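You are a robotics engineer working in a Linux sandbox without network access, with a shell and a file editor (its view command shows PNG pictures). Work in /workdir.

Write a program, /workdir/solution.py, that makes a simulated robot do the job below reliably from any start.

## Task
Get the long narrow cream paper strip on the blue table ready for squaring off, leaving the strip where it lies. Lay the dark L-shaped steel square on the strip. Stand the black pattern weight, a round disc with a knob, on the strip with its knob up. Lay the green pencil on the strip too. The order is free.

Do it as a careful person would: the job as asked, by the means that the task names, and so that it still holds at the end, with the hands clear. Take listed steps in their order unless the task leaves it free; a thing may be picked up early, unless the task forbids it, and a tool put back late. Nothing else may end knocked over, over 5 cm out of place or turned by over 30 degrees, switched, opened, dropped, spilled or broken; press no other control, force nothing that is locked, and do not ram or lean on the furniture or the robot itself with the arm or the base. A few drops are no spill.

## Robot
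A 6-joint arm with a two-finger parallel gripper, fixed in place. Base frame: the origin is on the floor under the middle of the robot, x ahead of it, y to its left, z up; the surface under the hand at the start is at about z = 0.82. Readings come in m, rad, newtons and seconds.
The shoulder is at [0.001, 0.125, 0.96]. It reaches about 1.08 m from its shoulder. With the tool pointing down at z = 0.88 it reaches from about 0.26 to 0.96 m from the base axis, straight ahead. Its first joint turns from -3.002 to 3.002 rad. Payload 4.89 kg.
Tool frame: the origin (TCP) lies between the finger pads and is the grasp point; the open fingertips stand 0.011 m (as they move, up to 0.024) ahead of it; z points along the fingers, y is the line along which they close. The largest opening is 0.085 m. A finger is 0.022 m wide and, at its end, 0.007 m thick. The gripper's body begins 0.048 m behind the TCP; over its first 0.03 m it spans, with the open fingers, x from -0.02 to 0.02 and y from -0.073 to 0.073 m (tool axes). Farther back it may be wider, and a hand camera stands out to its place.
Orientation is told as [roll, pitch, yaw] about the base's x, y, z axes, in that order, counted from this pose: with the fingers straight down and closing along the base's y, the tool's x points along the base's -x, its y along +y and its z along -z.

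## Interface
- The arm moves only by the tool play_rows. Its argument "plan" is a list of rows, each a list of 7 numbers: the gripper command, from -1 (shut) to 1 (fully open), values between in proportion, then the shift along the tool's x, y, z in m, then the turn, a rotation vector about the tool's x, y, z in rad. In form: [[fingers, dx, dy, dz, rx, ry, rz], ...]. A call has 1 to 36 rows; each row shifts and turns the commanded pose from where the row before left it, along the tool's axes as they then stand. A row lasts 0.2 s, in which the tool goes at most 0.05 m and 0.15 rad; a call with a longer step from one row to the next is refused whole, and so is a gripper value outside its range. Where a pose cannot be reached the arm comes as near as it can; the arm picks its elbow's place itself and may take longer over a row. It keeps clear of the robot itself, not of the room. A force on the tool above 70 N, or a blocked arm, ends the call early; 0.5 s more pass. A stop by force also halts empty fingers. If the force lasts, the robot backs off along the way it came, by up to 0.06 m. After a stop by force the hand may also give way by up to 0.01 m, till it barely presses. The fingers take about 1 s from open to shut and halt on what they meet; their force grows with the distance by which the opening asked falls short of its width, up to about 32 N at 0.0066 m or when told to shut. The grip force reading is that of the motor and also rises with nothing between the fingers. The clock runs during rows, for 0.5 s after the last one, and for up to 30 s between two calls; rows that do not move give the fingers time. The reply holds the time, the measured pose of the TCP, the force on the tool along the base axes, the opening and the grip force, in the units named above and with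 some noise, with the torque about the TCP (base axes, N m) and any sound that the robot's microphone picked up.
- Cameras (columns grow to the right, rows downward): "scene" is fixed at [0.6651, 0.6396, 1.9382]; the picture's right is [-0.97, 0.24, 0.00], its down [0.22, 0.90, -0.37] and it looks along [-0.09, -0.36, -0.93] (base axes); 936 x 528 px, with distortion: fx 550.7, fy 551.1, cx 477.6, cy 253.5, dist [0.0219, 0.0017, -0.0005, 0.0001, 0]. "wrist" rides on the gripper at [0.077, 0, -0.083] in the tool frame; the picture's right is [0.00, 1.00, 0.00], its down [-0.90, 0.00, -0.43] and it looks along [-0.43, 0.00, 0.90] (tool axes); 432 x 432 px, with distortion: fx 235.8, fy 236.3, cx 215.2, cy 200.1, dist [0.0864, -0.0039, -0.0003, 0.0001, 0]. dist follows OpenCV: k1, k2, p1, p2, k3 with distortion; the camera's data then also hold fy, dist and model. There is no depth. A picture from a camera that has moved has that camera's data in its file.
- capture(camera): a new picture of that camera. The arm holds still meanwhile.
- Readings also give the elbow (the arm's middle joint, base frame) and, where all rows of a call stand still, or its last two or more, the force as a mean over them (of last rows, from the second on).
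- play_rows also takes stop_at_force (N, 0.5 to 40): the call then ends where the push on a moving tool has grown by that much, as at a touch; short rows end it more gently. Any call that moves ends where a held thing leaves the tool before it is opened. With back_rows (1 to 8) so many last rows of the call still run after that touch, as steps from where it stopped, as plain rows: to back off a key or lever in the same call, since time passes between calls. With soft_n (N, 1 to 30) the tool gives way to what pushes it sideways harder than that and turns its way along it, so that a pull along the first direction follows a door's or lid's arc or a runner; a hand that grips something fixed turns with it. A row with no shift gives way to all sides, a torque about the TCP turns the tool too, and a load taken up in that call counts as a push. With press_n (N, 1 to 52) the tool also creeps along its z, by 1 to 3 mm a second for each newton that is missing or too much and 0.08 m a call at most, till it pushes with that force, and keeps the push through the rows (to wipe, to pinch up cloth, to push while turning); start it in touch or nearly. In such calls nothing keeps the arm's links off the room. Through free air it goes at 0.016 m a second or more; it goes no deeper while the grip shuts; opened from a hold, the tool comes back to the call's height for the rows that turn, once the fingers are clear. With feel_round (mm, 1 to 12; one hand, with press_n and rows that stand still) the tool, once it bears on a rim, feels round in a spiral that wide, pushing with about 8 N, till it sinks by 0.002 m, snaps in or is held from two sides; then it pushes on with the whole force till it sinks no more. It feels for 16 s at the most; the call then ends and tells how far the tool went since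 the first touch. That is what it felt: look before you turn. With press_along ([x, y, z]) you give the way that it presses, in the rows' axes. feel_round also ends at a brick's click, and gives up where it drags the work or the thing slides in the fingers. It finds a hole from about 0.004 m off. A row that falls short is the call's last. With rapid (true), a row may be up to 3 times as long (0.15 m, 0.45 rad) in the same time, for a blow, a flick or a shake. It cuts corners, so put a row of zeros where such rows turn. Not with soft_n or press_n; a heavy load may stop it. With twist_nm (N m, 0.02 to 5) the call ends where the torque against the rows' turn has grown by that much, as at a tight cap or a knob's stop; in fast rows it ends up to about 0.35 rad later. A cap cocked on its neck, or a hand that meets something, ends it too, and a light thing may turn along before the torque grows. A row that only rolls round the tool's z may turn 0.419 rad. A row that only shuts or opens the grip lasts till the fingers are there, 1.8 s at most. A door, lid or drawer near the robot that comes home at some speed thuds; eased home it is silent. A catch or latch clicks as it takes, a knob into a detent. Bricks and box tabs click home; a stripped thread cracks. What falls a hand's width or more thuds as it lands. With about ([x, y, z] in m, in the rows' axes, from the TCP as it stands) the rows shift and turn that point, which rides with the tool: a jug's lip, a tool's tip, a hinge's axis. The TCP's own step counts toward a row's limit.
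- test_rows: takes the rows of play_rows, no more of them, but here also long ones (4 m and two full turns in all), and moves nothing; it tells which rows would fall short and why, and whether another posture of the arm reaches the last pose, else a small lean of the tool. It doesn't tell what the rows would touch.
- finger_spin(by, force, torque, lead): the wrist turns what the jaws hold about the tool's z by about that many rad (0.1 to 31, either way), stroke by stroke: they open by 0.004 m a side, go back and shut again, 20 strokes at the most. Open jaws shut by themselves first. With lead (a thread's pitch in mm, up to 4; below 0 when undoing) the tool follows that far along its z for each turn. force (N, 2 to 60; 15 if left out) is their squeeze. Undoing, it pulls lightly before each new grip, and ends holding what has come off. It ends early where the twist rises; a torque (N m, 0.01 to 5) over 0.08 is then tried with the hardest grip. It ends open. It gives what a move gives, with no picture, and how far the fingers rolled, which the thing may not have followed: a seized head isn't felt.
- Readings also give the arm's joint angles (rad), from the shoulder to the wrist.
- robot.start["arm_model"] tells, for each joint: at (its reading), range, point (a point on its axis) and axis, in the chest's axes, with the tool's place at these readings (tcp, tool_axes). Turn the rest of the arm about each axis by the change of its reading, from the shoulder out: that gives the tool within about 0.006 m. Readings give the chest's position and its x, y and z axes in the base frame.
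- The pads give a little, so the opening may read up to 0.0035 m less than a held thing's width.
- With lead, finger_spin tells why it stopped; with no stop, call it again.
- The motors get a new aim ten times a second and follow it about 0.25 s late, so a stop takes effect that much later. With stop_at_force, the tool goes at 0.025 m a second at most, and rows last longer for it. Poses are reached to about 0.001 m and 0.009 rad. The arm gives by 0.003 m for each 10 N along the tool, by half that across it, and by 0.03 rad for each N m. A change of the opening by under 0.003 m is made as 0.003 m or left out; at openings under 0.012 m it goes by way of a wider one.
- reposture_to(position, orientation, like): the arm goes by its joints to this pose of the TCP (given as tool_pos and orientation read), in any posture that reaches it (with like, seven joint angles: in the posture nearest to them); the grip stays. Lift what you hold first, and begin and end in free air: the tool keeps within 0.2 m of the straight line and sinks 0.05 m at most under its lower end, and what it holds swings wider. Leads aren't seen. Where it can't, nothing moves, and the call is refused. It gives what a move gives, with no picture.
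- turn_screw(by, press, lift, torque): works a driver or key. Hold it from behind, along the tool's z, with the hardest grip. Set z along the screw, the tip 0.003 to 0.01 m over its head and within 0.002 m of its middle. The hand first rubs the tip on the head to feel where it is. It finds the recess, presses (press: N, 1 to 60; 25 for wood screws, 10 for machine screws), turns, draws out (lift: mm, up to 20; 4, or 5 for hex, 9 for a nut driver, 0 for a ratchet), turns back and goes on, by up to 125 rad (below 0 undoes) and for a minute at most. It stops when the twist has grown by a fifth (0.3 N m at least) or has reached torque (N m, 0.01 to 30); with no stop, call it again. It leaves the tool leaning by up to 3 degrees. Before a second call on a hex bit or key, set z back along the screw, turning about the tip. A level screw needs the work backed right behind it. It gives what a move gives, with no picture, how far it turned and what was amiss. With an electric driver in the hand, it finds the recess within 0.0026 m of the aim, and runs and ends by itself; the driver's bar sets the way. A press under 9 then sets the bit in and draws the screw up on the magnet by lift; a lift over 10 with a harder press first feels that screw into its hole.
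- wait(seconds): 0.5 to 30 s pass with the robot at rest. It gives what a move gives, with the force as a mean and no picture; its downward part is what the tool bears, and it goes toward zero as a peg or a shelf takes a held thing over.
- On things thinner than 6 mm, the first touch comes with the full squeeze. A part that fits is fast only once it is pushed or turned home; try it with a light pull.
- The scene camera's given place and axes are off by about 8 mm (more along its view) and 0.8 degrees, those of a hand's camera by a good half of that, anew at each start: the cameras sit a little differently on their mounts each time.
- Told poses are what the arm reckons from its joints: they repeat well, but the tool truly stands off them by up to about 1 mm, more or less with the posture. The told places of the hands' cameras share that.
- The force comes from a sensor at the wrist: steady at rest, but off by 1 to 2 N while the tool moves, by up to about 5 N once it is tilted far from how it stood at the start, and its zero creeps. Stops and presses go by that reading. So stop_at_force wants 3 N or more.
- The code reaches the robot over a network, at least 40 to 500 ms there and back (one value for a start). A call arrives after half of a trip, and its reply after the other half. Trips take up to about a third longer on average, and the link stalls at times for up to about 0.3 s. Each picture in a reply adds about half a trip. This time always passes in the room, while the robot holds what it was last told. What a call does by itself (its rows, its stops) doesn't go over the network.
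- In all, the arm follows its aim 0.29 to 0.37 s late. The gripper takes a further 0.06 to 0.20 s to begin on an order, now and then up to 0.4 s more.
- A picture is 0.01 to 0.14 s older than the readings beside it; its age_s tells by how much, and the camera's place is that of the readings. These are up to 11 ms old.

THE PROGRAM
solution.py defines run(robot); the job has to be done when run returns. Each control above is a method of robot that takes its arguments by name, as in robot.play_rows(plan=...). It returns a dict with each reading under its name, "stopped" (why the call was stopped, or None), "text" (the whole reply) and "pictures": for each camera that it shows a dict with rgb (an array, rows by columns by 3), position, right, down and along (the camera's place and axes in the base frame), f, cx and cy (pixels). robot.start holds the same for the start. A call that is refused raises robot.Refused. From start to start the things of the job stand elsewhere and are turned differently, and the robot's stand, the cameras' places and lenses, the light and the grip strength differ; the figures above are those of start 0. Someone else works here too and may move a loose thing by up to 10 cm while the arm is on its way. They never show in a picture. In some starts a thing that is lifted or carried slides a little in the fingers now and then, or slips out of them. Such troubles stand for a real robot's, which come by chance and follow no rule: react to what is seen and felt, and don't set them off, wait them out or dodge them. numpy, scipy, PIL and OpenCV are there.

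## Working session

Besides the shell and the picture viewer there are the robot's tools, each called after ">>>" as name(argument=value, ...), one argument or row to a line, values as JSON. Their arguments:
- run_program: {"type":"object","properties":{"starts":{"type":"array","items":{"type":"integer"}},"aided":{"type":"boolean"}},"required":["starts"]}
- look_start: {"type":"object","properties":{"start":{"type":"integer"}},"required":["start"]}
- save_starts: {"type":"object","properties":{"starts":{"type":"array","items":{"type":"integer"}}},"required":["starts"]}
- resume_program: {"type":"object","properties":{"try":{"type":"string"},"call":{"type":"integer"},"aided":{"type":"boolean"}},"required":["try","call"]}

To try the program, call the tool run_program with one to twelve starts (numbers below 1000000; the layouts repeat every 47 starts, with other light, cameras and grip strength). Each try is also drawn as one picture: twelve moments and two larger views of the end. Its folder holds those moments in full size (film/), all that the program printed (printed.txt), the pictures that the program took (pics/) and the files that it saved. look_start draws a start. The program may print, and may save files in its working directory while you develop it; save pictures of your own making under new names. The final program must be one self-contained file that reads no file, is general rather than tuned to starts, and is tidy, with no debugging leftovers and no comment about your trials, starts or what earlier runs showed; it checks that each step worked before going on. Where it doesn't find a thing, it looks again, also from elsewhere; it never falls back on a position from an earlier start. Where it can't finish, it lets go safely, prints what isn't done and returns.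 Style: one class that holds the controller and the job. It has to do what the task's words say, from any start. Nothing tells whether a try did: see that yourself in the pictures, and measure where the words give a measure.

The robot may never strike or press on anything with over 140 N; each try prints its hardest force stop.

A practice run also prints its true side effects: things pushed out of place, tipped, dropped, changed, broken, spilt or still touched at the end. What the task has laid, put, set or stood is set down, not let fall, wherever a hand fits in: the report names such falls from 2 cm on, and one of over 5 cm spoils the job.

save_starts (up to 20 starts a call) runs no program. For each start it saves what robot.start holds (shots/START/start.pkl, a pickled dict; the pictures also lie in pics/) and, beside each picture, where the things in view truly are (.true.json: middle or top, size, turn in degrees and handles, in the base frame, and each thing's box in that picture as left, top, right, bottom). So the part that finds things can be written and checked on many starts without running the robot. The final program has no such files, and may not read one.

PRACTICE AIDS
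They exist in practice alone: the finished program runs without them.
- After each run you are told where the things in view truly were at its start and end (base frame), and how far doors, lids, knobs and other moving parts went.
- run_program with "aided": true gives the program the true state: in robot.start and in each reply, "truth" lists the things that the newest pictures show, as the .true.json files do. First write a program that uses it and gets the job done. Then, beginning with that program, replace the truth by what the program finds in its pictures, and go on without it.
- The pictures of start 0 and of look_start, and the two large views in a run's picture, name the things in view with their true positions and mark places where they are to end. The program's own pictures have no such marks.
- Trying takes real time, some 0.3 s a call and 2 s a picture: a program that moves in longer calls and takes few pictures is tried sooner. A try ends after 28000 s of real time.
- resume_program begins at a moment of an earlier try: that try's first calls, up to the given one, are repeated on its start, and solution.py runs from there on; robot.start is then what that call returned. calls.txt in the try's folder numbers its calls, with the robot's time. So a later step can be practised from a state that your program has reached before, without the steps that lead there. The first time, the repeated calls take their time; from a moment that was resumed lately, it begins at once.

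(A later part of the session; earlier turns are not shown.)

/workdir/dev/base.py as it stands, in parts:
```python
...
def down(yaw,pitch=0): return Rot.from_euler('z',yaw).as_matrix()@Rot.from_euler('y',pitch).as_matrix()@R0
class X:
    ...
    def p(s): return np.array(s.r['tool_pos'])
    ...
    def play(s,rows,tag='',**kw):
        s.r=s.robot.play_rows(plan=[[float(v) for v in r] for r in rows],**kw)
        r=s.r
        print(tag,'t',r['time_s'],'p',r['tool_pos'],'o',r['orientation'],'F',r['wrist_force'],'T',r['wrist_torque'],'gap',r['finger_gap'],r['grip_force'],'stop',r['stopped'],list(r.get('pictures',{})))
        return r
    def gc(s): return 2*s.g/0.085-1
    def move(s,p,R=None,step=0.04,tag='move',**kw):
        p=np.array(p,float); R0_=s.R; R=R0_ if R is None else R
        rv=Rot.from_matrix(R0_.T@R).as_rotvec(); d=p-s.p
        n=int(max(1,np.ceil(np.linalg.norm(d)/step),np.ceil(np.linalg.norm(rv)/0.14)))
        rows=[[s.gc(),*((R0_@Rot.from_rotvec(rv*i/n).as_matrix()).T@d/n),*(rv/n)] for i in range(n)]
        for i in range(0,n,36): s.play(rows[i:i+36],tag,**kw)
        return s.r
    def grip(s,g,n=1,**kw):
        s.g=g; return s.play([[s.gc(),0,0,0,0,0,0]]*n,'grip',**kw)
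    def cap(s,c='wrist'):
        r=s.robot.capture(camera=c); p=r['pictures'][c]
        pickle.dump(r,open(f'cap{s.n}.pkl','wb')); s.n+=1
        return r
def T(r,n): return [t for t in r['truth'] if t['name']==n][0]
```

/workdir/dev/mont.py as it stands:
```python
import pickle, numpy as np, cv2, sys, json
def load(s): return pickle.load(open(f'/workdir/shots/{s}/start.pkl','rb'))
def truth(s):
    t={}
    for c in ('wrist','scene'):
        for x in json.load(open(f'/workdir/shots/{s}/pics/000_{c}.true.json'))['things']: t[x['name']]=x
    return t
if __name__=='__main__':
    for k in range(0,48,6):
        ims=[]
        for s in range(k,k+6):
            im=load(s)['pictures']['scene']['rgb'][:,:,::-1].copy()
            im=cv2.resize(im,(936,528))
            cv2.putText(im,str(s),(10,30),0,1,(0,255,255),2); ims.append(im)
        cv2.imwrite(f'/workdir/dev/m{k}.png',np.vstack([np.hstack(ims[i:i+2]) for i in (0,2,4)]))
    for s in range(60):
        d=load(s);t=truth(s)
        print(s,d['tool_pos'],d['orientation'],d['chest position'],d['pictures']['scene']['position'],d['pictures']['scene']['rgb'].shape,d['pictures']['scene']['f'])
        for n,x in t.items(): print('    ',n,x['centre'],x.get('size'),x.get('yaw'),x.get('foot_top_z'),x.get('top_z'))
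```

View /workdir/dev/z2.png

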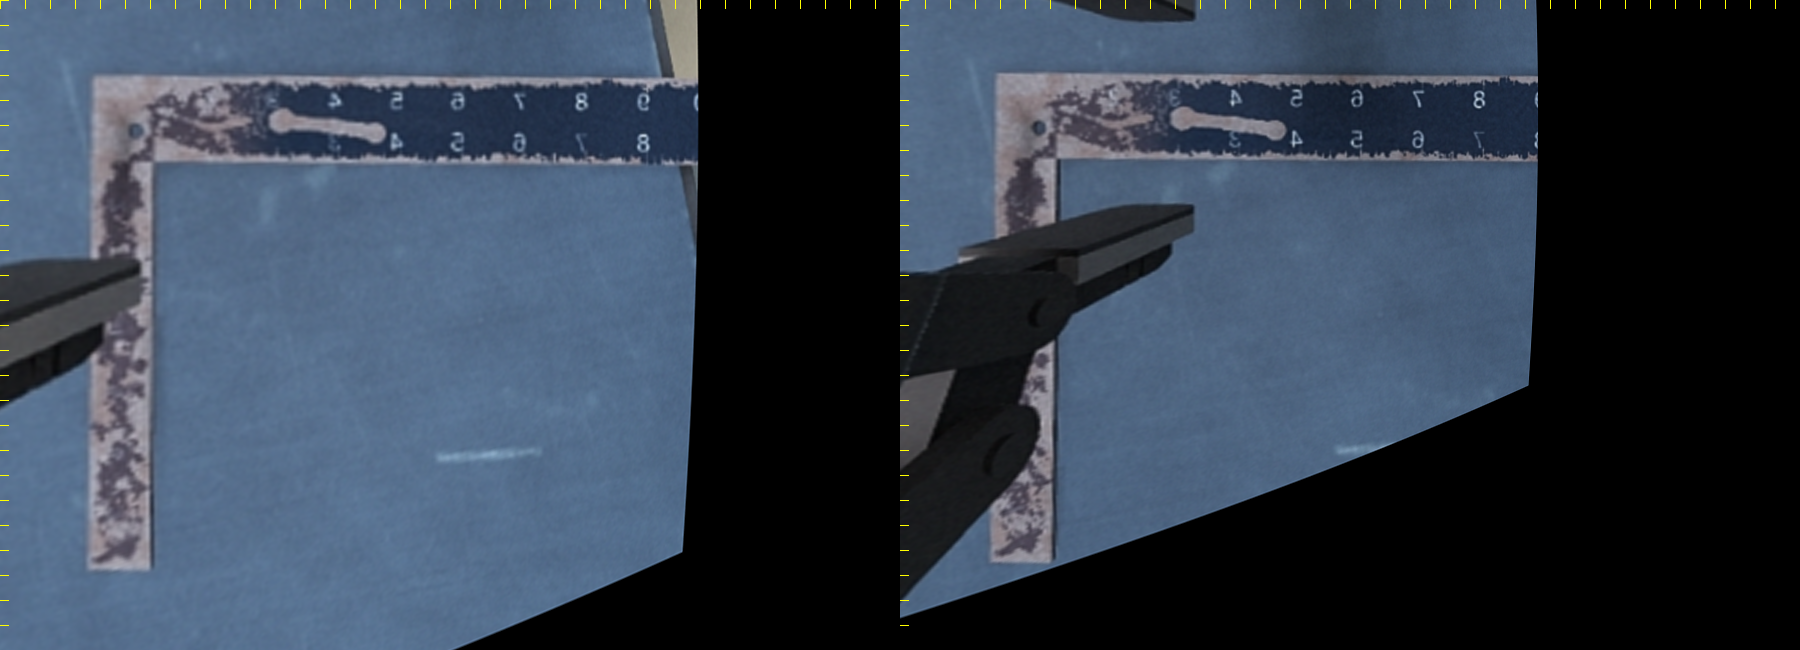

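View /workdir/dev/z.png

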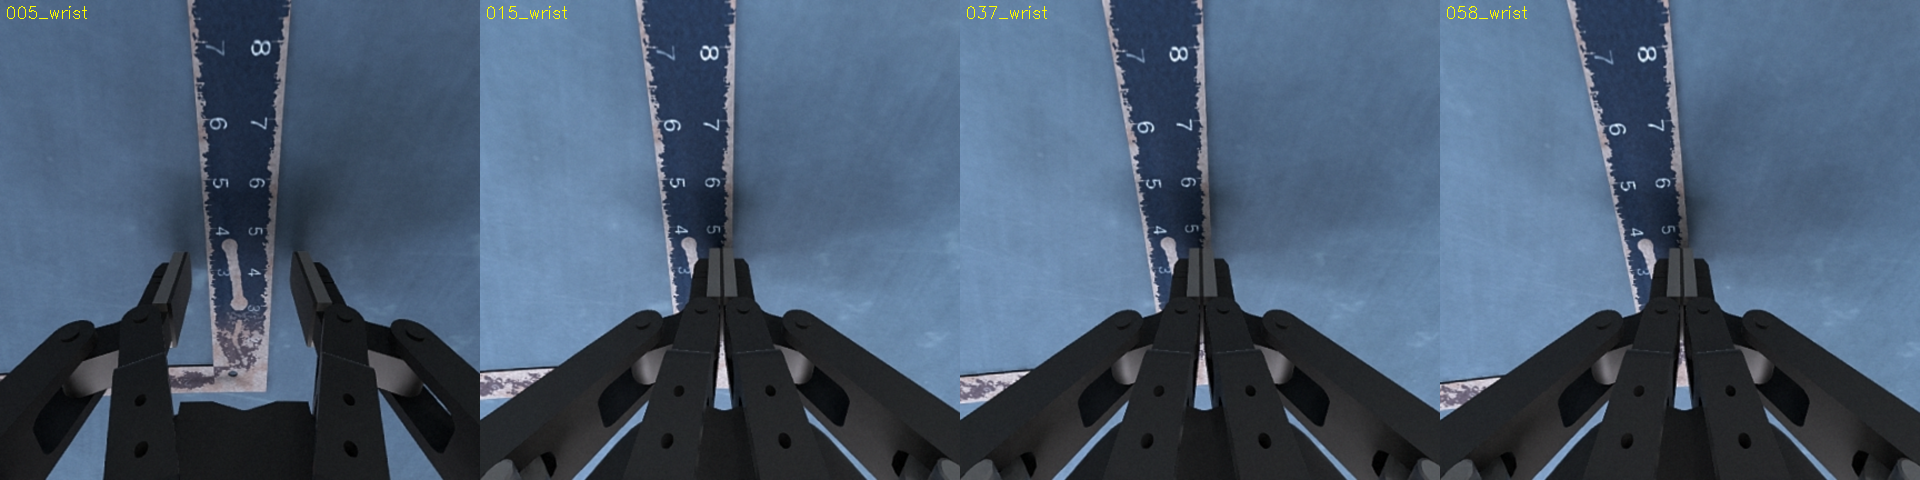

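```bash
cd /workdir; cat dev/base.py > solution.py; cat >> solution.py <<'E'
def frame(r):
    sq=T(r,'steel square')
    a=np.radians(sq['yaw']); u=np.array([np.cos(a),np.sin(a),0]); v=np.array([-u[1],u[0],0])
    return np.array(sq['centre'])-0.1525*u-0.1015*v,u,v,a
def W(x,robot,tag=''):
    r=robot.wait(seconds=1.0); x.r=r; print('   wait',tag,r['tool_pos'],r['orientation'],r['mean force'],r['wrist_torque'],r['finger_gap'],r['grip_force'])
def run(robot):
    x=X(robot)
    corner,u,v,a=frame(robot.start)
    gp=corner+0.11*u+0.016*v
    x.grip(0.05)
    x.move([*gp[:2],1.0],down(a+np.pi)); x.move([*gp[:2],0.85]); r=x.cap()
    for along,dz,g in ((0.11,0,0.037),(0.11,0,0.036),(0.11,0,0.035),(0.11,0,0.034),(0.11,0,0.033),(0.11,-0.002,0.035),(0.11,-0.002,0.033),(0.11,-0.003,0.031),(0.11,-0.004,0.0)):
        print('=== test',along,dz,g)
        corner,u,v,a=frame(x.cap('scene'))
        gp=corner+along*u+0.018*v
        x.grip(0.046)
        R=down(a+np.pi,0)
        tip=gp.copy(); tip[2]=0.828
        x.move(tip-0.022*R[:,2],R)
        x.move(x.p-[0,0,0.02],step=0.002,stop_at_force=4,tag='touch'); z0=x.p[2]
        if dz: x.play([[x.gc(),0,0,-dz,0,0,0]]); W(x,robot,'pressed')
        x.grip(g,1); W(x,robot,'closed')
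        x.play([[x.gc(),0,0,-0.004,0,0,0]]*5,'lift'); W(x,robot,'lifted'); r=x.cap(); print(T(r,'steel square'))
        x.move(x.p-[0,0,0.03],step=0.002,stop_at_force=4,tag='touch'); W(x,robot,'down')
        x.grip(0.046,2); x.move(x.p+[0,0,0.02])
E
cat > dev/pr.sh <<'E'
grep -v '^move.*None\|^grip.*None' $1/printed.txt | sed 's/stopped in row//; s/: the force on.*//; s/; the commanded.*//; s/.name.: .steel square., //; s/.size.: [^]]*], //' | cut -c1-200
E
```

```text
(no output)
```

>>> run_program(
  starts=[0],
  aided=true,
)

```text
start 0: the program ran to its end; ended at 168 s after 129 calls; force stops 0; side effects: none; picture: runs/006_start0/film.png
truly, at the start (base frame, m): steel square middle [0.901, -0.117, 0.821], turned -124.0 degrees; long paper strip middle [0.387, 0.436, 0.821], its own corners [[0.013, 0.711, 0.836], [0.691, 0.074, 0.82], [0.766, 0.15, 0.82], [0.109, 0.755, 0.821]], 100% lying open; black pattern weight middle [0.779, 0.398, 0.847], turned -58.0 degrees; green pencil middle [0.426, 0.68, 0.824], turned -15.0 degrees; pattern sheet middle [0.39, 0.34, 0.82], its own corners [[0.212, 0.485, 0.82], [0.406, 0.112, 0.816], [0.561, 0.191, 0.82], [0.381, 0.571, 0.82]], 100% lying open
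truly, at the end (base frame, m): steel square middle [0.908, -0.123, 0.821], turned -124.0 degrees; long paper strip middle [0.387, 0.436, 0.821], its own corners [[0.013, 0.711, 0.836], [0.691, 0.074, 0.82], [0.766, 0.15, 0.82], [0.109, 0.755, 0.821]], 100% lying open; black pattern weight middle [0.779, 0.398, 0.847], turned -58.0 degrees; green pencil middle [0.426, 0.68, 0.824], turned -15.0 degrees; red pattern weight middle [1.167, -0.106, 0.847], turned -45.0 degrees; marker pen middle [1.167, -0.247, 0.829], turned -65.0 degrees; masking tape middle [1.202, 0.212, 0.832], turned -45.0 degrees; white marking chalk middle [1.288, 0.017, 0.823], turned -20.0 degrees
[0.8557, -0.0365, 0.8451] o [0.0, -0.002, 0.979] F [-0.2, 0.0, 0.6] T [-0.01, -0.04, 0.02] gap 0.0458 0.1 stop None []
move t 149.6 p [0.8553, -0.0363, 0.8651] o [0.0, -0.002, 0.979] F [-0.1, -0.4, -0.1] T [0.05, -0.02, 0.02] gap 0.0458 0.0 stop None []
=== test 0.11 -0.004 0.0
grip t 150.5 p [0.8554, -0.0363, 0.865] o [0.0, -0.002, 0.979] F [-0.4, -0.1, -0.3] T [0.01, -0.06, 0.02] gap 0.0458 0.0 stop None []
move t 151.4 p [0.8556, -0.0362, 0.8503] o [0.0, -0.002, 0.979] F [-0.2, 0.0, -0.1] T [0.01, -0.03, 0.03] gap 0.0458 0.1 stop None []
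touch t 153.4 p [0.8556, -0.0362, 0.8416] o [0.0, -0.002, 0.979] F [-0.6, 0.0, 0.4] T [-0.02, -0.07, 0.02] gap 0.0458 0.0 stop stopped in row 7: the force on the tool changed by as much as was asked; the commanded pose now lies on the row's line, as far along as the tool got []
 t 154.3 p [0.8557, -0.0363, 0.8415] o [0.0, -0.002, 0.979] F [-1.7, 0.3, 7.5] T [-0.02, 0.04, 0.03] gap 0.0465 0.7 stop None []
   wait pressed [0.8557, -0.0363, 0.8415] [0.0, -0.002, 0.979] [-1.67, 0.26, 7.52] [-0.05, -0.01, 0.03] 0.0465 0.9
grip t 158.0 p [0.8555, -0.0356, 0.8455] o [0.0, 0.0, 0.979] F [-0.4, -0.3, 1.6] T [0.01, 0.01, 0.01] gap 0.0 22.3 stop stopped in row 1: the held thing left the tool; the commanded pose is now the measured one []
   wait closed [0.8555, -0.0356, 0.8456] [0.0, 0.0, 0.979] [-0.44, -0.18, 0.52] [0.0, 0.01, 0.0] 0.0 22.1
lift t 160.6 p [0.8552, -0.0354, 0.8546] o [0.0, 0.0, 0.979] F [-0.5, 0.3, -0.6] T [-0.05, -0.08, 0.0] gap 0.0 23.1 stop stopped in row 3: the held thing left the tool; the commanded pose is now the measured one []
   wait lifted [0.8554, -0.0355, 0.8546] [0.0, 0.0, 0.979] [-0.33, 0.13, -0.51] [-0.02, -0.04, 0.01] 0.0 22.4
{'name': 'steel square', 'centre': [0.908, -0.123, 0.821], 'size': [0.305, 0.203, 0.002], 'yaw': -124.0, 'tilt': 0, 'foot_top_z': [0.82, 0.822]}
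touch t 164.2 p [0.8558, -0.0358, 0.8457] o [0.0, 0.0, 0.979] F [-0.1, -0.3, 0.6] T [0.06, -0.02, 0.02] gap 0.0 22.1 stop stopped in row 7: the force on the tool changed by as much as was asked; the commanded pose now lies on the row's line, as far along as the tool got []
   wait down [0.8558, -0.0358, 0.8457] [0.0, 0.0, 0.979] [-0.23, 0.03, 0.48] [-0.01, -0.07, 0.01] 0.0 22.0
grip t 167.4 p [0.8549, -0.0352, 0.8457] o [0.0, 0.0, 0.979] F [-0.3, -0.3, 0.3] T [0.05, -0.05, 0.01] gap 0.0458 0.0 stop None []
move t 168.3 p [0.8554, -0.0353, 0.8656] o [0.0, 0.0, 0.979] F [0.1, -0.4, 0.0] T [0.04, 0.01, 0.0] gap 0.0458 0.1 stop None []
```

```bash
cd /workdir; sh dev/pr.sh $(ls -d runs/* | tail -1) | grep -v '^touch'
```

```text
=== test 0.11 0 0.037
   wait closed [0.8554, -0.0354, 0.8427] [-0.003, 0.002, 0.979] [-0.87, 0.8, 2.5] [0.09, 0.01, 0.02] 0.0374 0.4
lift t 15.5 p [0.856, -0.0356, 0.8608] o [-0.005, 0.004, 0.979] F [0.5, 0.1, 0.1] T [-0.01, 0.07, 0.0] gap 0.0371 0.2 stop None []
   wait lifted [0.856, -0.0356, 0.8608] [-0.005, 0.004, 0.979] [0.29, 0.2, -0.32] [-0.01, 0.01, 0.01] 0.0371 0.0
{'centre': [0.901, -0.117, 0.821], 'yaw': -124.0, 'tilt': 0, 'foot_top_z': [0.82, 0.822]}
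   wait down [0.8552, -0.0355, 0.8431] [-0.005, 0.004, 0.979] [0.57, 0.02, 0.0] [-0.01, 0.07, 0.01] 0.0371 0.1
=== test 0.11 0 0.036
   wait closed [0.8555, -0.0351, 0.8431] [0.0, -0.005, 0.97] [-0.72, 0.55, 2.75] [0.06, 0.15, 0.01] 0.0367 1.0
lift t 32.6 p [0.8562, -0.0353, 0.8615] o [-0.002, -0.005, 0.97] F [0.1, 0.0, -0.6] T [-0.01, 0.01, 0.0] gap 0.0364 0.2 stop None []
   wait lifted [0.8562, -0.0353, 0.8614] [-0.002, -0.005, 0.97] [0.05, 0.03, -0.42] [-0.01, -0.02, 0.0] 0.0364 0.1
{'centre': [0.901, -0.117, 0.821], 'yaw': -124.0, 'tilt': 0, 'foot_top_z': [0.82, 0.822]}
   wait down [0.8557, -0.035, 0.8439] [-0.002, -0.005, 0.97] [-0.21, -0.15, 0.12] [0.02, -0.03, 0.01] 0.0364 0.1
=== test 0.11 0 0.035
   wait closed [0.8559, -0.0356, 0.8431] [0.003, 0.005, 0.979] [-0.06, -0.11, 3.15] [0.08, 0.07, 0.01] 0.0357 0.3
lift t 49.3 p [0.8559, -0.0356, 0.8612] o [0.002, 0.007, 0.979] F [0.2, 0.1, -0.4] T [-0.01, 0.02, 0.01] gap 0.0357 0.1 stop None []
   wait lifted [0.8559, -0.0356, 0.8611] [0.002, 0.007, 0.979] [0.19, -0.05, -0.25] [0.05, 0.01, 0.0] 0.0357 0.0
{'centre': [0.901, -0.118, 0.821], 'yaw': -124.0, 'tilt': 0, 'foot_top_z': [0.82, 0.822]}
   wait down [0.8559, -0.0355, 0.8433] [0.003, 0.007, 0.979] [-0.16, -0.09, 0.51] [0.07, 0.04, 0.01] 0.0357 0.0
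=== test 0.11 0 0.034
   wait closed [0.8554, -0.0364, 0.8435] [0.0, -0.004, 0.979] [-1.16, 0.55, 3.54] [0.05, 0.12, 0.0] 0.0347 1.3
lift t 66.1 p [0.8551, -0.0359, 0.8618] o [-0.001, -0.005, 0.979] F [-0.1, 0.0, -0.3] T [0.01, -0.02, 0.01] gap 0.0343 0.0 stop None []
   wait lifted [0.8551, -0.0359, 0.8617] [-0.001, -0.005, 0.979] [-0.03, -0.21, -0.3] [0.03, 0.03, 0.0] 0.0343 0.1
{'centre': [0.901, -0.118, 0.821], 'yaw': -124.0, 'tilt': 0, 'foot_top_z': [0.82, 0.822]}
   wait down [0.8553, -0.0357, 0.8437] [-0.001, -0.004, 0.979] [-0.37, -0.25, 0.58] [0.0, -0.09, 0.03] 0.0343 0.1
=== test 0.11 0 0.033
   wait closed [0.8554, -0.0365, 0.8445] [0.0, -0.004, 0.979] [-1.72, 0.67, 5.89] [0.07, 0.15, 0.01] 0.0333 1.6
lift t 82.7 p [0.856, -0.0364, 0.8618] o [-0.001, -0.004, 0.979] F [0.3, -0.4, -0.1] T [0.07, 0.03, 0.0] gap 0.0329 0.0 stop None []
   wait lifted [0.856, -0.0364, 0.8617] [-0.001, -0.004, 0.979] [0.04, -0.21, -0.07] [0.02, -0.05, 0.0] 0.0329 0.0
{'centre': [0.901, -0.118, 0.821], 'yaw': -124.0, 'tilt': 0, 'foot_top_z': [0.82, 0.822]}
   wait down [0.8563, -0.0366, 0.845] [-0.001, -0.004, 0.979] [-0.08, -0.06, 0.43] [-0.01, -0.05, 0.02] 0.0329 0.1
=== test 0.11 -0.002 0.035
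 t 95.6 p [0.8559, -0.037, 0.8417] o [0.002, 0.005, 0.979] F [-1.5, 0.1, 4.0] T [-0.02, -0.09, 0.03] gap 0.0455 0.2 stop None []
   wait pressed [0.8559, -0.037, 0.8417] [0.0, 0.005, 0.979] [-1.24, 0.16, 3.9] [-0.02, -0.01, 0.03] 0.0455 0.1
   wait closed [0.8559, -0.0361, 0.8438] [0.003, 0.001, 0.981] [-1.34, -0.02, 8.56] [0.08, 0.18, 0.02] 0.036 1.0
lift t 102.2 p [0.8555, -0.036, 0.8593] o [0.0, 0.002, 0.981] F [-0.3, 0.4, -0.1] T [-0.04, -0.05, 0.02] gap 0.0353 0.1 stop None []
   wait lifted [0.8554, -0.036, 0.8593] [0.0, 0.002, 0.981] [-0.13, 0.14, -0.16] [-0.02, -0.02, 0.02] 0.0353 0.1
{'centre': [0.901, -0.118, 0.821], 'yaw': -124.0, 'tilt': 0, 'foot_top_z': [0.82, 0.822]}
   wait down [0.8564, -0.0368, 0.8442] [0.0, 0.002, 0.981] [-0.47, -0.38, 0.13] [0.05, -0.03, 0.0] 0.0353 0.5
=== test 0.11 -0.002 0.033
 t 115.5 p [0.8558, -0.0355, 0.8414] o [0.0, 0.0, 0.972] F [-1.2, -0.2, 4.2] T [0.04, -0.04, 0.02] gap 0.0458 0.5 stop None []
   wait pressed [0.8558, -0.0355, 0.8414] [0.0, 0.0, 0.972] [-1.09, -0.2, 4.0] [-0.01, -0.04, 0.01] 0.0458 0.1
   wait closed [0.8556, -0.0353, 0.8449] [0.0, 0.0, 0.972] [-2.75, 0.31, 9.98] [0.03, 0.0, 0.02] 0.0311 2.2
lift t 122.8 p [0.8555, -0.0352, 0.8602] o [0.002, 0.0, 0.972] F [-0.4, -0.3, 0.0] T [0.03, -0.08, 0.01] gap 0.0336 0.1 stop None []
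   wait lifted [0.8554, -0.0352, 0.8602] [0.002, 0.0, 0.972] [-0.38, -0.28, -0.1] [-0.01, -0.02, 0.01] 0.0336 0.0
{'centre': [0.901, -0.118, 0.821], 'yaw': -124.0, 'tilt': 0, 'foot_top_z': [0.82, 0.822]}
   wait down [0.8565, -0.0355, 0.8446] [0.002, 0.0, 0.972] [-0.72, 0.24, 0.22] [0.02, -0.06, 0.02] 0.0336 0.2
=== test 0.11 -0.003 0.031
 t 136.1 p [0.8554, -0.036, 0.8414] o [0.0, -0.002, 0.981] F [-0.3, 2.1, 5.4] T [0.01, 0.01, 0.01] gap 0.0458 1.0 stop None []
   wait pressed [0.8554, -0.036, 0.8414] [0.0, -0.002, 0.981] [-0.44, 2.23, 5.56] [-0.02, -0.01, -0.02] 0.0458 0.3
   wait closed [0.8555, -0.0359, 0.8451] [-0.002, -0.003, 0.981] [-2.62, 2.41, 12.56] [-0.01, 0.08, 0.01] 0.028 3.5
lift t 141.9 p [0.855, -0.0363, 0.8541] o [0.0, -0.002, 0.979] F [0.3, 0.5, -0.5] T [-0.07, 0.03, 0.01] gap 0.0311 0.1 stop  5: the held thing left the tool
   wait lifted [0.8551, -0.0362, 0.8541] [0.0, -0.002, 0.979] [0.0, 0.23, -0.43] [-0.03, -0.04, 0.01] 0.0311 0.0
{'centre': [0.901, -0.118, 0.821], 'yaw': -124.0, 'tilt': 0, 'foot_top_z': [0.82, 0.822]}
   wait down [0.8557, -0.0365, 0.8451] [0.0, -0.002, 0.979] [-0.16, -0.11, 0.6] [0.0, -0.02, 0.02] 0.0311 0.0
=== test 0.11 -0.004 0.0
 t 154.3 p [0.8557, -0.0363, 0.8415] o [0.0, -0.002, 0.979] F [-1.7, 0.3, 7.5] T [-0.02, 0.04, 0.03] gap 0.0465 0.7 stop None []
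   wait pressed [0.8557, -0.0363, 0.8415] [0.0, -0.002, 0.979] [-1.67, 0.26, 7.52] [-0.05, -0.01, 0.03] 0.0465 0.9
grip t 158.0 p [0.8555, -0.0356, 0.8455] o [0.0, 0.0, 0.979] F [-0.4, -0.3, 1.6] T [0.01, 0.01, 0.01] gap 0.0 22.3 stop  1: the held thing left the tool
   wait closed [0.8555, -0.0356, 0.8456] [0.0, 0.0, 0.979] [-0.44, -0.18, 0.52] [0.0, 0.01, 0.0] 0.0 22.1
lift t 160.6 p [0.8552, -0.0354, 0.8546] o [0.0, 0.0, 0.979] F [-0.5, 0.3, -0.6] T [-0.05, -0.08, 0.0] gap 0.0 23.1 stop  3: the held thing left the tool
   wait lifted [0.8554, -0.0355, 0.8546] [0.0, 0.0, 0.979] [-0.33, 0.13, -0.51] [-0.02, -0.04, 0.01] 0.0 22.4
{'centre': [0.908, -0.123, 0.821], 'yaw': -124.0, 'tilt': 0, 'foot_top_z': [0.82, 0.822]}
   wait down [0.8558, -0.0358, 0.8457] [0.0, 0.0, 0.979] [-0.23, 0.03, 0.48] [-0.01, -0.07, 0.01] 0.0 22.0
```

```bash
cd /workdir; cat > dev/exp3.py <<'E'
def frame(r):
    sq=T(r,'steel square')
    a=np.radians(sq['yaw']); u=np.array([np.cos(a),np.sin(a),0]); v=np.array([-u[1],u[0],0])
    return np.array(sq['centre'])-0.1525*u-0.1015*v,u,v,a
def W(x,robot,tag=''):
    r=robot.wait(seconds=0.6); x.r=r; print('#  ',tag,'z',r['tool_pos'][2],'F',r['mean force'],'T',r['wrist_torque'],'gap',r['finger_gap'],r['grip_force'])
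def run(robot):
    x=X(robot)
    corner,u,v,a=frame(robot.start)
    gp=corner+0.11*u+0.016*v
    x.grip(0.05)
    x.move([*gp[:2],1.0],down(a+np.pi)); x.move([*gp[:2],0.86]); r=x.cap()
    for along,pitch,dz,g in TESTS:
        print('#=== along,pitch,dz,g',along,pitch,dz,g)
        corner,u,v,a=frame(x.cap('scene'))
        gp=corner+along*u+0.018*v
        x.grip(0.046)
        R=down(a+np.pi,pitch)
        low=0.022*R[:,2]+(0.011*R[:,0]*-np.sign(R[2,0]) if abs(pitch)>0.01 else 0)
        tip=gp.copy(); tip[2]=0.828
        x.move(tip-low,R)
        x.move(x.p-[0,0,0.02],step=0.002,stop_at_force=4,tag='touch'); z0=x.p[2]
        if dz: x.play([[x.gc(),*(R.T@[0,0,dz]),0,0,0]])
        x.grip(g,1); W(x,robot,'closed (touch %.4f)'%z0)
        x.play([[x.gc(),*(R.T@[0,0,0.004]),0,0,0]]*5,'lift'); W(x,robot,'lifted'); r=x.cap(); t=T(r,'steel square'); print('#     ',t['centre'],t['yaw'],t['tilt'],t['foot_top_z'])
        x.move([*x.p[:2],z0+0.003],step=0.004)
        x.grip(0.046,2); x.move(x.p+[0,0,0.02])
E
(cat dev/base.py dev/exp3.py; echo "TESTS=[(0.11,-0.03,0,0.032),(0.11,-0.06,0,0.032),(0.11,-0.12,0,0.032),(0.11,-0.2,0,0.032),(0.11,-0.3,0,0.032),(0.11,-0.5,0,0.032),(0.11,-0.3,0,0.034),(0.11,-0.3,0,0.0),(0.11,-0.12,0,0.0),(0.11,-0.5,0,0.0),(0.11,-0.7,0,0.0),(0.11,0.15,0,0.032)]") > solution.py
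```

```text
(no output)
```

>>> run_program(
  starts=[0],
  aided=true,
)

```text
start 0: the program ran to its end; ended at 170 s after 148 calls; force stops 0; side effects: none; picture: runs/007_start0/film.png
truly, at the start (base frame, m): steel square middle [0.901, -0.117, 0.821], turned -124.0 degrees; long paper strip middle [0.387, 0.436, 0.821], its own corners [[0.013, 0.711, 0.836], [0.691, 0.074, 0.82], [0.766, 0.15, 0.82], [0.109, 0.755, 0.821]], 100% lying open; black pattern weight middle [0.779, 0.398, 0.847], turned -58.0 degrees; green pencil middle [0.426, 0.68, 0.824], turned -15.0 degrees; pattern sheet middle [0.39, 0.34, 0.82], its own corners [[0.212, 0.485, 0.82], [0.406, 0.112, 0.816], [0.561, 0.191, 0.82], [0.381, 0.571, 0.82]], 100% lying open
truly, at the end (base frame, m): steel square middle [0.909, -0.121, 0.821], turned -125.0 degrees; long paper strip middle [0.387, 0.436, 0.821], its own corners [[0.013, 0.711, 0.836], [0.691, 0.074, 0.82], [0.766, 0.15, 0.82], [0.109, 0.755, 0.821]], 100% lying open; black pattern weight middle [0.779, 0.398, 0.847], turned -58.0 degrees; green pencil middle [0.426, 0.68, 0.824], turned -15.0 degrees; red pattern weight middle [1.167, -0.106, 0.847], turned -45.0 degrees; marker pen middle [1.167, -0.247, 0.829], turned -65.0 degrees; masking tape middle [1.202, 0.212, 0.832], turned -45.0 degrees; white marking chalk middle [1.288, 0.017, 0.823], turned -20.0 degrees
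n the tool changed by as much as was asked; the commanded pose now lies on the row's line, as far along as the tool got []
grip t 147.7 p [0.8593, -0.0439, 0.8448] o [0.0, -0.698, 0.956] F [-0.9, -1.2, 2.2] T [0.14, 0.03, 0.11] gap 0.0357 31.4 stop None []
#   closed (touch 0.8437) z 0.8448 F [-0.06, -1.78, 2.53] T [0.35, 0.07, -0.04] gap 0.0357 32.2
lift t 150.5 p [0.8597, -0.043, 0.8634] o [0.0, -0.698, 0.956] F [-0.1, -1.3, -3.4] T [0.26, 0.01, 0.08] gap 0.0357 31.9 stop None []
#   lifted z 0.8634 F [-0.02, -1.38, -3.05] T [0.21, 0.04, 0.08] gap 0.0357 31.6
#      [0.908, -0.12, 0.84] -125.0 0 [0.839, 0.841]
move t 153.4 p [0.8602, -0.0429, 0.8465] o [0.002, -0.698, 0.956] F [0.1, -1.8, -2.3] T [0.21, 0.1, 0.13] gap 0.0357 31.8 stop None []
grip t 154.8 p [0.8601, -0.0429, 0.8465] o [0.0, -0.698, 0.956] F [0.3, -1.5, -0.7] T [0.2, 0.03, 0.14] gap 0.0465 0.2 stop None []
move t 155.7 p [0.8602, -0.0429, 0.8668] o [0.0, -0.697, 0.955] F [0.1, -1.3, -1.3] T [0.23, -0.03, 0.11] gap 0.0465 0.1 stop None []
#=== along,pitch,dz,g 0.11 0.15 0 0.032
grip t 156.7 p [0.8602, -0.0428, 0.8667] o [0.001, -0.698, 0.956] F [0.1, -1.6, -1.4] T [0.27, -0.04, 0.11] gap 0.0465 0.1 stop None []
move t 158.7 p [0.8607, -0.0441, 0.8526] o [-0.001, 0.148, 0.96] F [0.2, -0.1, 0.0] T [0.01, -0.01, 0.01] gap 0.0465 0.0 stop None []
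touch t 160.8 p [0.8608, -0.0438, 0.843] o [-0.003, 0.148, 0.96] F [0.2, -0.2, 0.6] T [0.04, -0.01, 0.0] gap 0.0465 0.1 stop stopped in row 8: the force on the tool changed by as much as was asked; the commanded pose now lies on the row's line, as far along as the tool got []
grip t 162.3 p [0.8607, -0.0434, 0.844] o [-0.001, 0.147, 0.96] F [-0.5, -0.2, 3.4] T [0.0, -0.07, 0.02] gap 0.0353 18.1 stop None []
#   closed (touch 0.8430) z 0.844 F [-0.94, 0.03, 3.87] T [0.07, 0.03, 0.02] gap 0.0353 17.8
lift t 165.1 p [0.8608, -0.0436, 0.863] o [0.0, 0.147, 0.96] F [-0.4, 0.1, -2.2] T [0.02, -0.02, 0.02] gap 0.0353 18.6 stop None []
#   lifted z 0.8629 F [-0.26, 0.26, -2.24] T [-0.01, 0.04, 0.01] gap 0.0353 18.3
#      [0.909, -0.121, 0.839] -125.0 0 [0.838, 0.841]
move t 168.0 p [0.8607, -0.0436, 0.8465] o [0.0, 0.147, 0.96] F [-0.1, -0.1, -1.8] T [0.04, 0.02, 0.02] gap 0.0353 18.0 stop None []
grip t 169.2 p [0.8607, -0.0436, 0.8466] o [0.0, 0.147, 0.96] F [-0.1, -0.2, -0.1] T [0.03, -0.03, 0.01] gap 0.0455 0.0 stop None []
move t 170.1 p [0.8604, -0.0435, 0.8661] o [0.0, 0.147, 0.96] F [-0.1, 0.1, -0.2] T [-0.01, -0.04, 0.0] gap 0.0455 0.0 stop None []
```

```bash
cd /workdir; grep '^#' $(ls -d runs/* | tail -1)/printed.txt
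```

```text
#=== along,pitch,dz,g 0.11 -0.03 0 0.032
#   closed (touch 0.8419) z 0.845 F [0.3, -0.26, 5.37] T [-0.01, 0.06, 0.0] gap 0.0329 0.2
#   lifted z 0.8612 F [0.0, 0.06, -0.2] T [0.02, 0.03, 0.02] gap 0.0325 0.1
#      [0.902, -0.118, 0.821] -124.0 0 [0.82, 0.822]
#=== along,pitch,dz,g 0.11 -0.06 0 0.032
#   closed (touch 0.8423) z 0.8455 F [-0.48, 0.41, 5.63] T [-0.09, 0.04, -0.01] gap 0.0325 0.5
#   lifted z 0.8618 F [0.28, 0.24, -0.34] T [-0.05, 0.02, 0.0] gap 0.0325 0.1
#      [0.902, -0.119, 0.821] -124.0 0 [0.82, 0.822]
#=== along,pitch,dz,g 0.11 -0.12 0 0.032
#   closed (touch 0.8426) z 0.8442 F [-0.69, 0.34, 3.47] T [-0.06, -0.04, 0.05] gap 0.0353 17.4
#   lifted z 0.8627 F [0.34, -0.54, -2.6] T [0.13, 0.09, 0.02] gap 0.0353 17.4
#      [0.902, -0.119, 0.839] -124.0 0 [0.837, 0.841]
#=== along,pitch,dz,g 0.11 -0.2 0 0.032
#   closed (touch 0.8434) z 0.8446 F [-0.14, -0.29, 3.78] T [0.04, 0.07, 0.05] gap 0.0353 18.7
#   lifted z 0.8624 F [0.3, -0.3, -2.1] T [0.06, 0.04, 0.0] gap 0.0353 18.0
#      [0.901, -0.119, 0.838] -125.0 0 [0.837, 0.84]
#=== along,pitch,dz,g 0.11 -0.3 0 0.032
#   closed (touch 0.8440) z 0.8453 F [0.06, -0.37, 2.64] T [0.17, 0.2, 0.14] gap 0.0353 18.1
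#   lifted z 0.8637 F [-0.06, -0.81, -2.36] T [0.11, 0.09, 0.04] gap 0.0353 17.6
#      [0.903, -0.12, 0.839] -125.0 0 [0.837, 0.841]
#=== along,pitch,dz,g 0.11 -0.5 0 0.032
#   closed (touch 0.8441) z 0.8453 F [0.15, -0.81, 2.61] T [0.18, -0.02, -0.07] gap 0.0353 17.6
#   lifted z 0.8637 F [0.19, -1.07, -2.35] T [0.16, 0.08, 0.05] gap 0.0353 17.5
#      [0.904, -0.119, 0.839] -125.0 0 [0.837, 0.84]
#=== along,pitch,dz,g 0.11 -0.3 0 0.034
#   closed (touch 0.8438) z 0.8452 F [-0.12, -0.04, 2.6] T [0.06, 0.01, 0.01] gap 0.0353 17.0
#   lifted z 0.8635 F [0.0, -0.66, -2.63] T [0.17, 0.08, 0.04] gap 0.0353 17.0
#      [0.905, -0.12, 0.839] -125.0 0 [0.837, 0.84]
#=== along,pitch,dz,g 0.11 -0.3 0 0.0
#   closed (touch 0.8437) z 0.8451 F [-0.5, -0.8, 3.76] T [0.13, -0.06, 0.0] gap 0.0353 31.5
#   lifted z 0.8636 F [-0.31, -0.9, -2.35] T [0.19, -0.01, 0.03] gap 0.0353 31.8
#      [0.906, -0.12, 0.839] -125.0 0 [0.838, 0.84]
#=== along,pitch,dz,g 0.11 -0.12 0 0.0
#   closed (touch 0.8426) z 0.8441 F [-0.67, 0.06, 3.29] T [0.02, -0.03, 0.01] gap 0.0353 31.4
#   lifted z 0.8625 F [-0.54, -0.15, -2.33] T [0.08, 0.0, 0.0] gap 0.0353 31.8
#      [0.907, -0.12, 0.839] -125.0 0 [0.837, 0.841]
#=== along,pitch,dz,g 0.11 -0.5 0 0.0
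#   closed (touch 0.8441) z 0.8454 F [0.09, -1.06, 2.91] T [0.21, 0.13, 0.1] gap 0.0353 31.9
#   lifted z 0.8632 F [0.22, -0.71, -2.46] T [0.14, 0.07, 0.05] gap 0.0353 31.7
#      [0.908, -0.12, 0.839] -125.0 0 [0.838, 0.84]
#=== along,pitch,dz,g 0.11 -0.7 0 0.0
#   closed (touch 0.8437) z 0.8448 F [-0.06, -1.78, 2.53] T [0.35, 0.07, -0.04] gap 0.0357 32.2
#   lifted z 0.8634 F [-0.02, -1.38, -3.05] T [0.21, 0.04, 0.08] gap 0.0357 31.6
#      [0.908, -0.12, 0.84] -125.0 0 [0.839, 0.841]
#=== along,pitch,dz,g 0.11 0.15 0 0.032
#   closed (touch 0.8430) z 0.844 F [-0.94, 0.03, 3.87] T [0.07, 0.03, 0.02] gap 0.0353 17.8
#   lifted z 0.8629 F [-0.26, 0.26, -2.24] T [-0.01, 0.04, 0.01] gap 0.0353 18.3
#      [0.909, -0.121, 0.839] -125.0 0 [0.838, 0.841]
```

```bash
cd /workdir/dev; cat > kin.py <<'E'
from mont import *
from base import down
def ik(p,R):
    W=p-0.242*R[:,2]-np.array([0.06,0,0.96]); r=np.hypot(*W[:2])
    q1=np.arctan2(W[1],W[0])-np.arcsin(0.134/r); h=np.array([np.cos(q1),np.sin(q1),0]); l=np.array([-h[1],h[0],0])
    a=np.cross(l,R[:,2]); a/=np.linalg.norm(a); P=W+0.1*a
    return np.hypot(P@h,P[2]), np.arctan2(np.cross(a,R[:,0])@R[:,2],a@R[:,0])
if __name__=='__main__':
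  for s in range(47):
    sq=truth(s)['steel square']; a=np.radians(sq['yaw']); u=np.array([np.cos(a),np.sin(a),0]); v=np.array([-u[1],u[0],0])
    c=np.array(sq['centre'])-0.1525*u-0.1015*v
    def best(pt,yaw):
        o=[]
        for pitch in (0.15,0.2,0.3,0.4,0.5,0.6):
            o.append(min(ik(pt+[0,0,0.02]-0.022*down(yaw,sg*pitch)[:,2],down(yaw,sg*pitch))[0] for sg in (1,-1)))
        ok=[p for p,d in zip((0.15,0.2,0.3,0.4,0.5,0.6),o) if d<0.805]
        return ok[0] if ok else '--%.3f'%min(o)
    print(s,sq['yaw'],'long:',[best(c+k*u+0.0175*v,a) for k in (0.06,0.113,0.28)],'short:',[best(c+k*v+0.0125*u,a+np.pi/2) for k in (0.06,0.18)])
E
python3 kin.py
cd ..; sed -e 's/gp=corner+along\*u+0.018\*v/gp=corner+along*u+0.018*v if along>0 else corner-along*v+0.0125*u/' -e 's/R=down(a+np.pi,pitch)/R=down(a+np.pi if along>0 else a+np.pi\/2,pitch)/' -e 's/x.grip(0.046)$/x.grip(0.05 if along>0 else 0.042)/' dev/exp3.py > dev/exp4.py
(cat dev/base.py dev/exp4.py; echo "TESTS=[(0.113,-0.2,0,0),(0.10,-0.2,0,0),(0.085,-0.2,0,0),(0.06,-0.2,0,0),(0.13,-0.2,0,0),(0.15,-0.2,0,0),(0.18,-0.2,0,0),(0.14,-0.5,0,0),(0.14,-0.12,0,0),(0.28,-0.2,0,0),(-0.056,-0.2,0,0),(-0.056,-0.4,0,0),(-0.1,-0.3,0,0)]") > solution.py
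```

```text
0 -124.0 long: [0.15, 0.15, 0.15] short: [0.15, 0.4]
1 5.0 long: [0.15, 0.15, 0.6] short: [0.15, 0.15]
2 39.0 long: [0.15, 0.15, '--0.833'] short: [0.15, 0.15]
3 -139.0 long: [0.4, 0.2, 0.15] short: ['--0.880', '--0.938']
4 -142.0 long: [0.15, 0.15, 0.15] short: [0.15, 0.6]
5 -132.0 long: [0.15, 0.15, 0.15] short: [0.15, 0.15]
6 -47.0 long: [0.15, 0.15, '--0.806'] short: [0.15, 0.4]
7 -59.0 long: [0.15, 0.15, 0.15] short: [0.15, 0.15]
8 51.0 long: [0.15, 0.15, '--0.848'] short: [0.15, 0.15]
9 -155.0 long: ['--0.808', 0.4, 0.15] short: ['--0.958', '--0.991']
10 -120.0 long: [0.5, 0.3, 0.15] short: ['--0.815', '--0.912']
11 -121.0 long: [0.15, 0.15, 0.15] short: [0.15, '--0.816']
12 -136.0 long: ['--0.817', 0.5, 0.15] short: ['--0.915', '--0.981']
13 -175.0 long: [0.15, 0.15, 0.15] short: [0.15, 0.15]
14 -120.0 long: [0.15, 0.15, 0.15] short: [0.3, '--0.845']
15 -49.0 long: [0.15, 0.15, 0.15] short: [0.15, 0.15]
16 -47.0 long: [0.15, 0.15, 0.3] short: [0.15, 0.15]
17 34.0 long: [0.15, 0.15, '--0.810'] short: [0.15, 0.15]
18 123.0 long: [0.15, 0.15, 0.15] short: [0.15, 0.15]
19 -169.0 long: [0.3, 0.15, 0.15] short: ['--0.903', '--0.908']
20 52.0 long: [0.3, 0.5, '--0.872'] short: [0.15, 0.15]
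21 -8.0 long: [0.15, 0.15, '--0.864'] short: [0.15, 0.15]
22 -20.0 long: [0.15, 0.15, '--0.839'] short: [0.15, 0.15]
23 -36.0 long: [0.2, 0.4, '--0.899'] short: [0.15, '--0.806']
24 -66.0 long: [0.15, 0.15, 0.15] short: [0.15, 0.15]
25 -159.0 long: [0.15, 0.15, 0.15] short: ['--0.811', '--0.857']
26 -34.0 long: [0.15, 0.15, 0.5] short: [0.15, 0.15]
27 -135.0 long: [0.15, 0.15, 0.15] short: [0.15, 0.2]
28 -115.0 long: [0.6, 0.4, 0.15] short: ['--0.824', '--0.919']
29 -103.0 long: [0.15, 0.15, 0.15] short: [0.15, 0.4]
30 -71.0 long: [0.15, 0.15, 0.15] short: [0.15, 0.15]
31 -113.0 long: [0.15, 0.15, 0.15] short: [0.15, 0.4]
32 -115.0 long: [0.15, 0.15, 0.15] short: [0.15, 0.4]
33 -114.0 long: [0.15, 0.15, 0.15] short: [0.3, '--0.844']
34 -59.0 long: [0.15, 0.15, 0.15] short: [0.15, 0.2]
35 -173.0 long: [0.15, 0.15, 0.15] short: ['--0.833', '--0.850']
36 50.0 long: [0.15, 0.15, '--0.841'] short: [0.15, 0.15]
37 161.0 long: [0.5, 0.2, 0.15] short: ['--0.909', '--0.906']
38 30.0 long: [0.15, 0.15, '--0.835'] short: [0.15, 0.15]
39 -74.0 long: [0.15, 0.15, 0.15] short: [0.15, 0.15]
40 -91.0 long: [0.15, 0.15, 0.15] short: [0.15, 0.5]
41 -117.0 long: [0.15, 0.15, 0.15] short: [0.15, 0.5]
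42 -126.0 long: [0.15, 0.15, 0.15] short: [0.4, '--0.849']
43 -136.0 long: [0.15, 0.15, 0.15] short: [0.15, 0.15]
44 -96.0 long: [0.15, 0.15, 0.15] short: [0.15, 0.15]
45 171.0 long: [0.15, 0.15, 0.15] short: [0.15, 0.15]
46 -156.0 long: [0.15, 0.15, 0.15] short: [0.2, '--0.818']
```

>>> run_program(
  starts=[0],
  aided=true,
)

```text
start 0: the program ran to its end; ended at 192 s after 160 calls; force stops 0; side effects: none; picture: runs/008_start0/film.png
truly, at the start (base frame, m): steel square middle [0.901, -0.117, 0.821], turned -124.0 degrees; long paper strip middle [0.387, 0.436, 0.821], its own corners [[0.013, 0.711, 0.836], [0.691, 0.074, 0.82], [0.766, 0.15, 0.82], [0.109, 0.755, 0.821]], 100% lying open; black pattern weight middle [0.779, 0.398, 0.847], turned -58.0 degrees; green pencil middle [0.426, 0.68, 0.824], turned -15.0 degrees; pattern sheet middle [0.39, 0.34, 0.82], its own corners [[0.212, 0.485, 0.82], [0.406, 0.112, 0.816], [0.561, 0.191, 0.82], [0.381, 0.571, 0.82]], 100% lying open
truly, at the end (base frame, m): steel square middle [0.907, -0.127, 0.821], turned -125.0 degrees; long paper strip middle [0.387, 0.436, 0.821], its own corners [[0.013, 0.711, 0.836], [0.691, 0.074, 0.82], [0.766, 0.15, 0.82], [0.109, 0.755, 0.821]], 100% lying open; black pattern weight middle [0.779, 0.398, 0.847], turned -58.0 degrees; green pencil middle [0.426, 0.68, 0.824], turned -15.0 degrees; red pattern weight middle [1.167, -0.106, 0.847], turned -45.0 degrees; marker pen middle [1.167, -0.247, 0.829], turned -65.0 degrees; white marking chalk middle [1.288, 0.017, 0.823], turned -20.0 degrees; masking tape middle [1.202, 0.212, 0.832], turned -45.0 degrees; black binder clip arm middle [1.295, 0.16, 0.834], turned to -0.0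 degrees (shut 0.0, open 30.0); black binder clip middle [1.298, 0.168, 0.827], turned -25.0 degrees; silver binder clip middle [1.328, 0.1, 0.827], turned 55.0 degrees; silver binder clip arm middle [1.335, 0.095, 0.834], turned to -0.0 degrees (shut 0.0, open 30.0); red pencil middle [1.337, -0.219, 0.824], turned 23.0 degrees; sponge middle [1.428, 0.014, 0.836]
truly, parts that move: black binder clip arm turns from 0 (shut) to 30 (open) degrees: -0 at the start, -0 to -0 on the way, -0 at the end; silver binder clip arm turns from 0 (shut) to 30 (open) degrees: -0 at the start, -0 to -0 on the way, -0 at the end
on the row's line, as far along as the tool got []
grip t 169.8 p [0.9536, 0.0155, 0.8461] o [0.0, -0.401, -0.616] F [-0.9, 0.0, 3.2] T [-0.02, -0.02, -0.04] gap 0.0252 31.7 stop None []
#   closed (touch 0.8446) z 0.8461 F [-0.58, 0.2, 2.85] T [0.0, -0.06, -0.05] gap 0.0252 31.9
lift t 172.4 p [0.9537, 0.0155, 0.8644] o [0.0, -0.4, -0.616] F [-0.2, 0.3, -0.8] T [-0.05, -0.12, -0.01] gap 0.0 25.6 stop stopped in row 5: the held thing left the tool; the commanded pose is now the measured one []
#   lifted z 0.8644 F [-0.19, 0.3, -1.09] T [-0.09, -0.09, -0.02] gap 0.0 25.8
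#      [0.907, -0.127, 0.821] -125.0 0 [0.82, 0.822]
move t 175.3 p [0.9536, 0.0156, 0.848] o [0.0, -0.4, -0.616] F [0.0, 0.9, 0.2] T [-0.14, -0.09, -0.03] gap 0.0 22.3 stop None []
grip t 177.0 p [0.9535, 0.0155, 0.848] o [0.0, -0.4, -0.616] F [-0.3, 0.2, -0.7] T [-0.04, -0.11, 0.0] gap 0.0458 0.0 stop None []
move t 177.8 p [0.9536, 0.0155, 0.868] o [0.0, -0.4, -0.616] F [-0.1, 0.3, -1.2] T [-0.06, -0.09, -0.01] gap 0.0458 0.0 stop None []
#=== along,pitch,dz,g -0.1 -0.3 0 0
grip t 179.4 p [0.9536, 0.0154, 0.868] o [0.0, -0.4, -0.616] F [-0.2, 0.1, -1.3] T [-0.03, -0.12, 0.0] gap 0.042 0.0 stop None []
move t 180.4 p [0.989, -0.0132, 0.8514] o [-0.002, -0.298, -0.605] F [-0.4, 0.6, -0.9] T [-0.1, -0.11, -0.01] gap 0.042 0.0 stop None []
touch t 182.4 p [0.9895, -0.0137, 0.8442] o [0.0, -0.3, -0.605] F [-0.6, 0.2, 0.0] T [-0.04, -0.12, 0.02] gap 0.042 0.0 stop stopped in row 7: the force on the tool changed by as much as was asked; the commanded pose now lies on the row's line, as far along as the tool got []
grip t 183.7 p [0.9894, -0.0133, 0.8458] o [0.0, -0.3, -0.605] F [-1.6, 0.3, 3.0] T [0.08, -0.17, 0.02] gap 0.0252 32.0 stop None []
#   closed (touch 0.8442) z 0.8458 F [-1.2, 0.39, 2.72] T [-0.09, -0.09, 0.07] gap 0.0252 32.1
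lift t 186.5 p [0.9893, -0.0132, 0.8646] o [0.0, -0.3, -0.607] F [-0.7, 0.4, -2.1] T [-0.05, -0.16, -0.05] gap 0.0252 32.2 stop None []
#   lifted z 0.8644 F [-0.43, 0.54, -2.03] T [-0.06, -0.1, -0.07] gap 0.0252 32.2
#      [0.907, -0.127, 0.839] -125.0 10 [0.82, 0.859]
move t 189.4 p [0.9895, -0.0138, 0.8469] o [0.0, -0.3, -0.605] F [0.0, 0.5, -1.9] T [-0.07, -0.11, 0.0] gap 0.0252 31.5 stop None []
grip t 191.2 p [0.9895, -0.0138, 0.8469] o [0.0, -0.3, -0.615] F [0.1, 0.2, -0.3] T [-0.03, -0.02, 0.0] gap 0.0465 0.0 stop None []
move t 192.1 p [0.9897, -0.0139, 0.867] o [0.0, -0.3, -0.615] F [-0.3, 0.0, -1.1] T [0.0, -0.12, 0.02] gap 0.0465 0.0 stop None []
```

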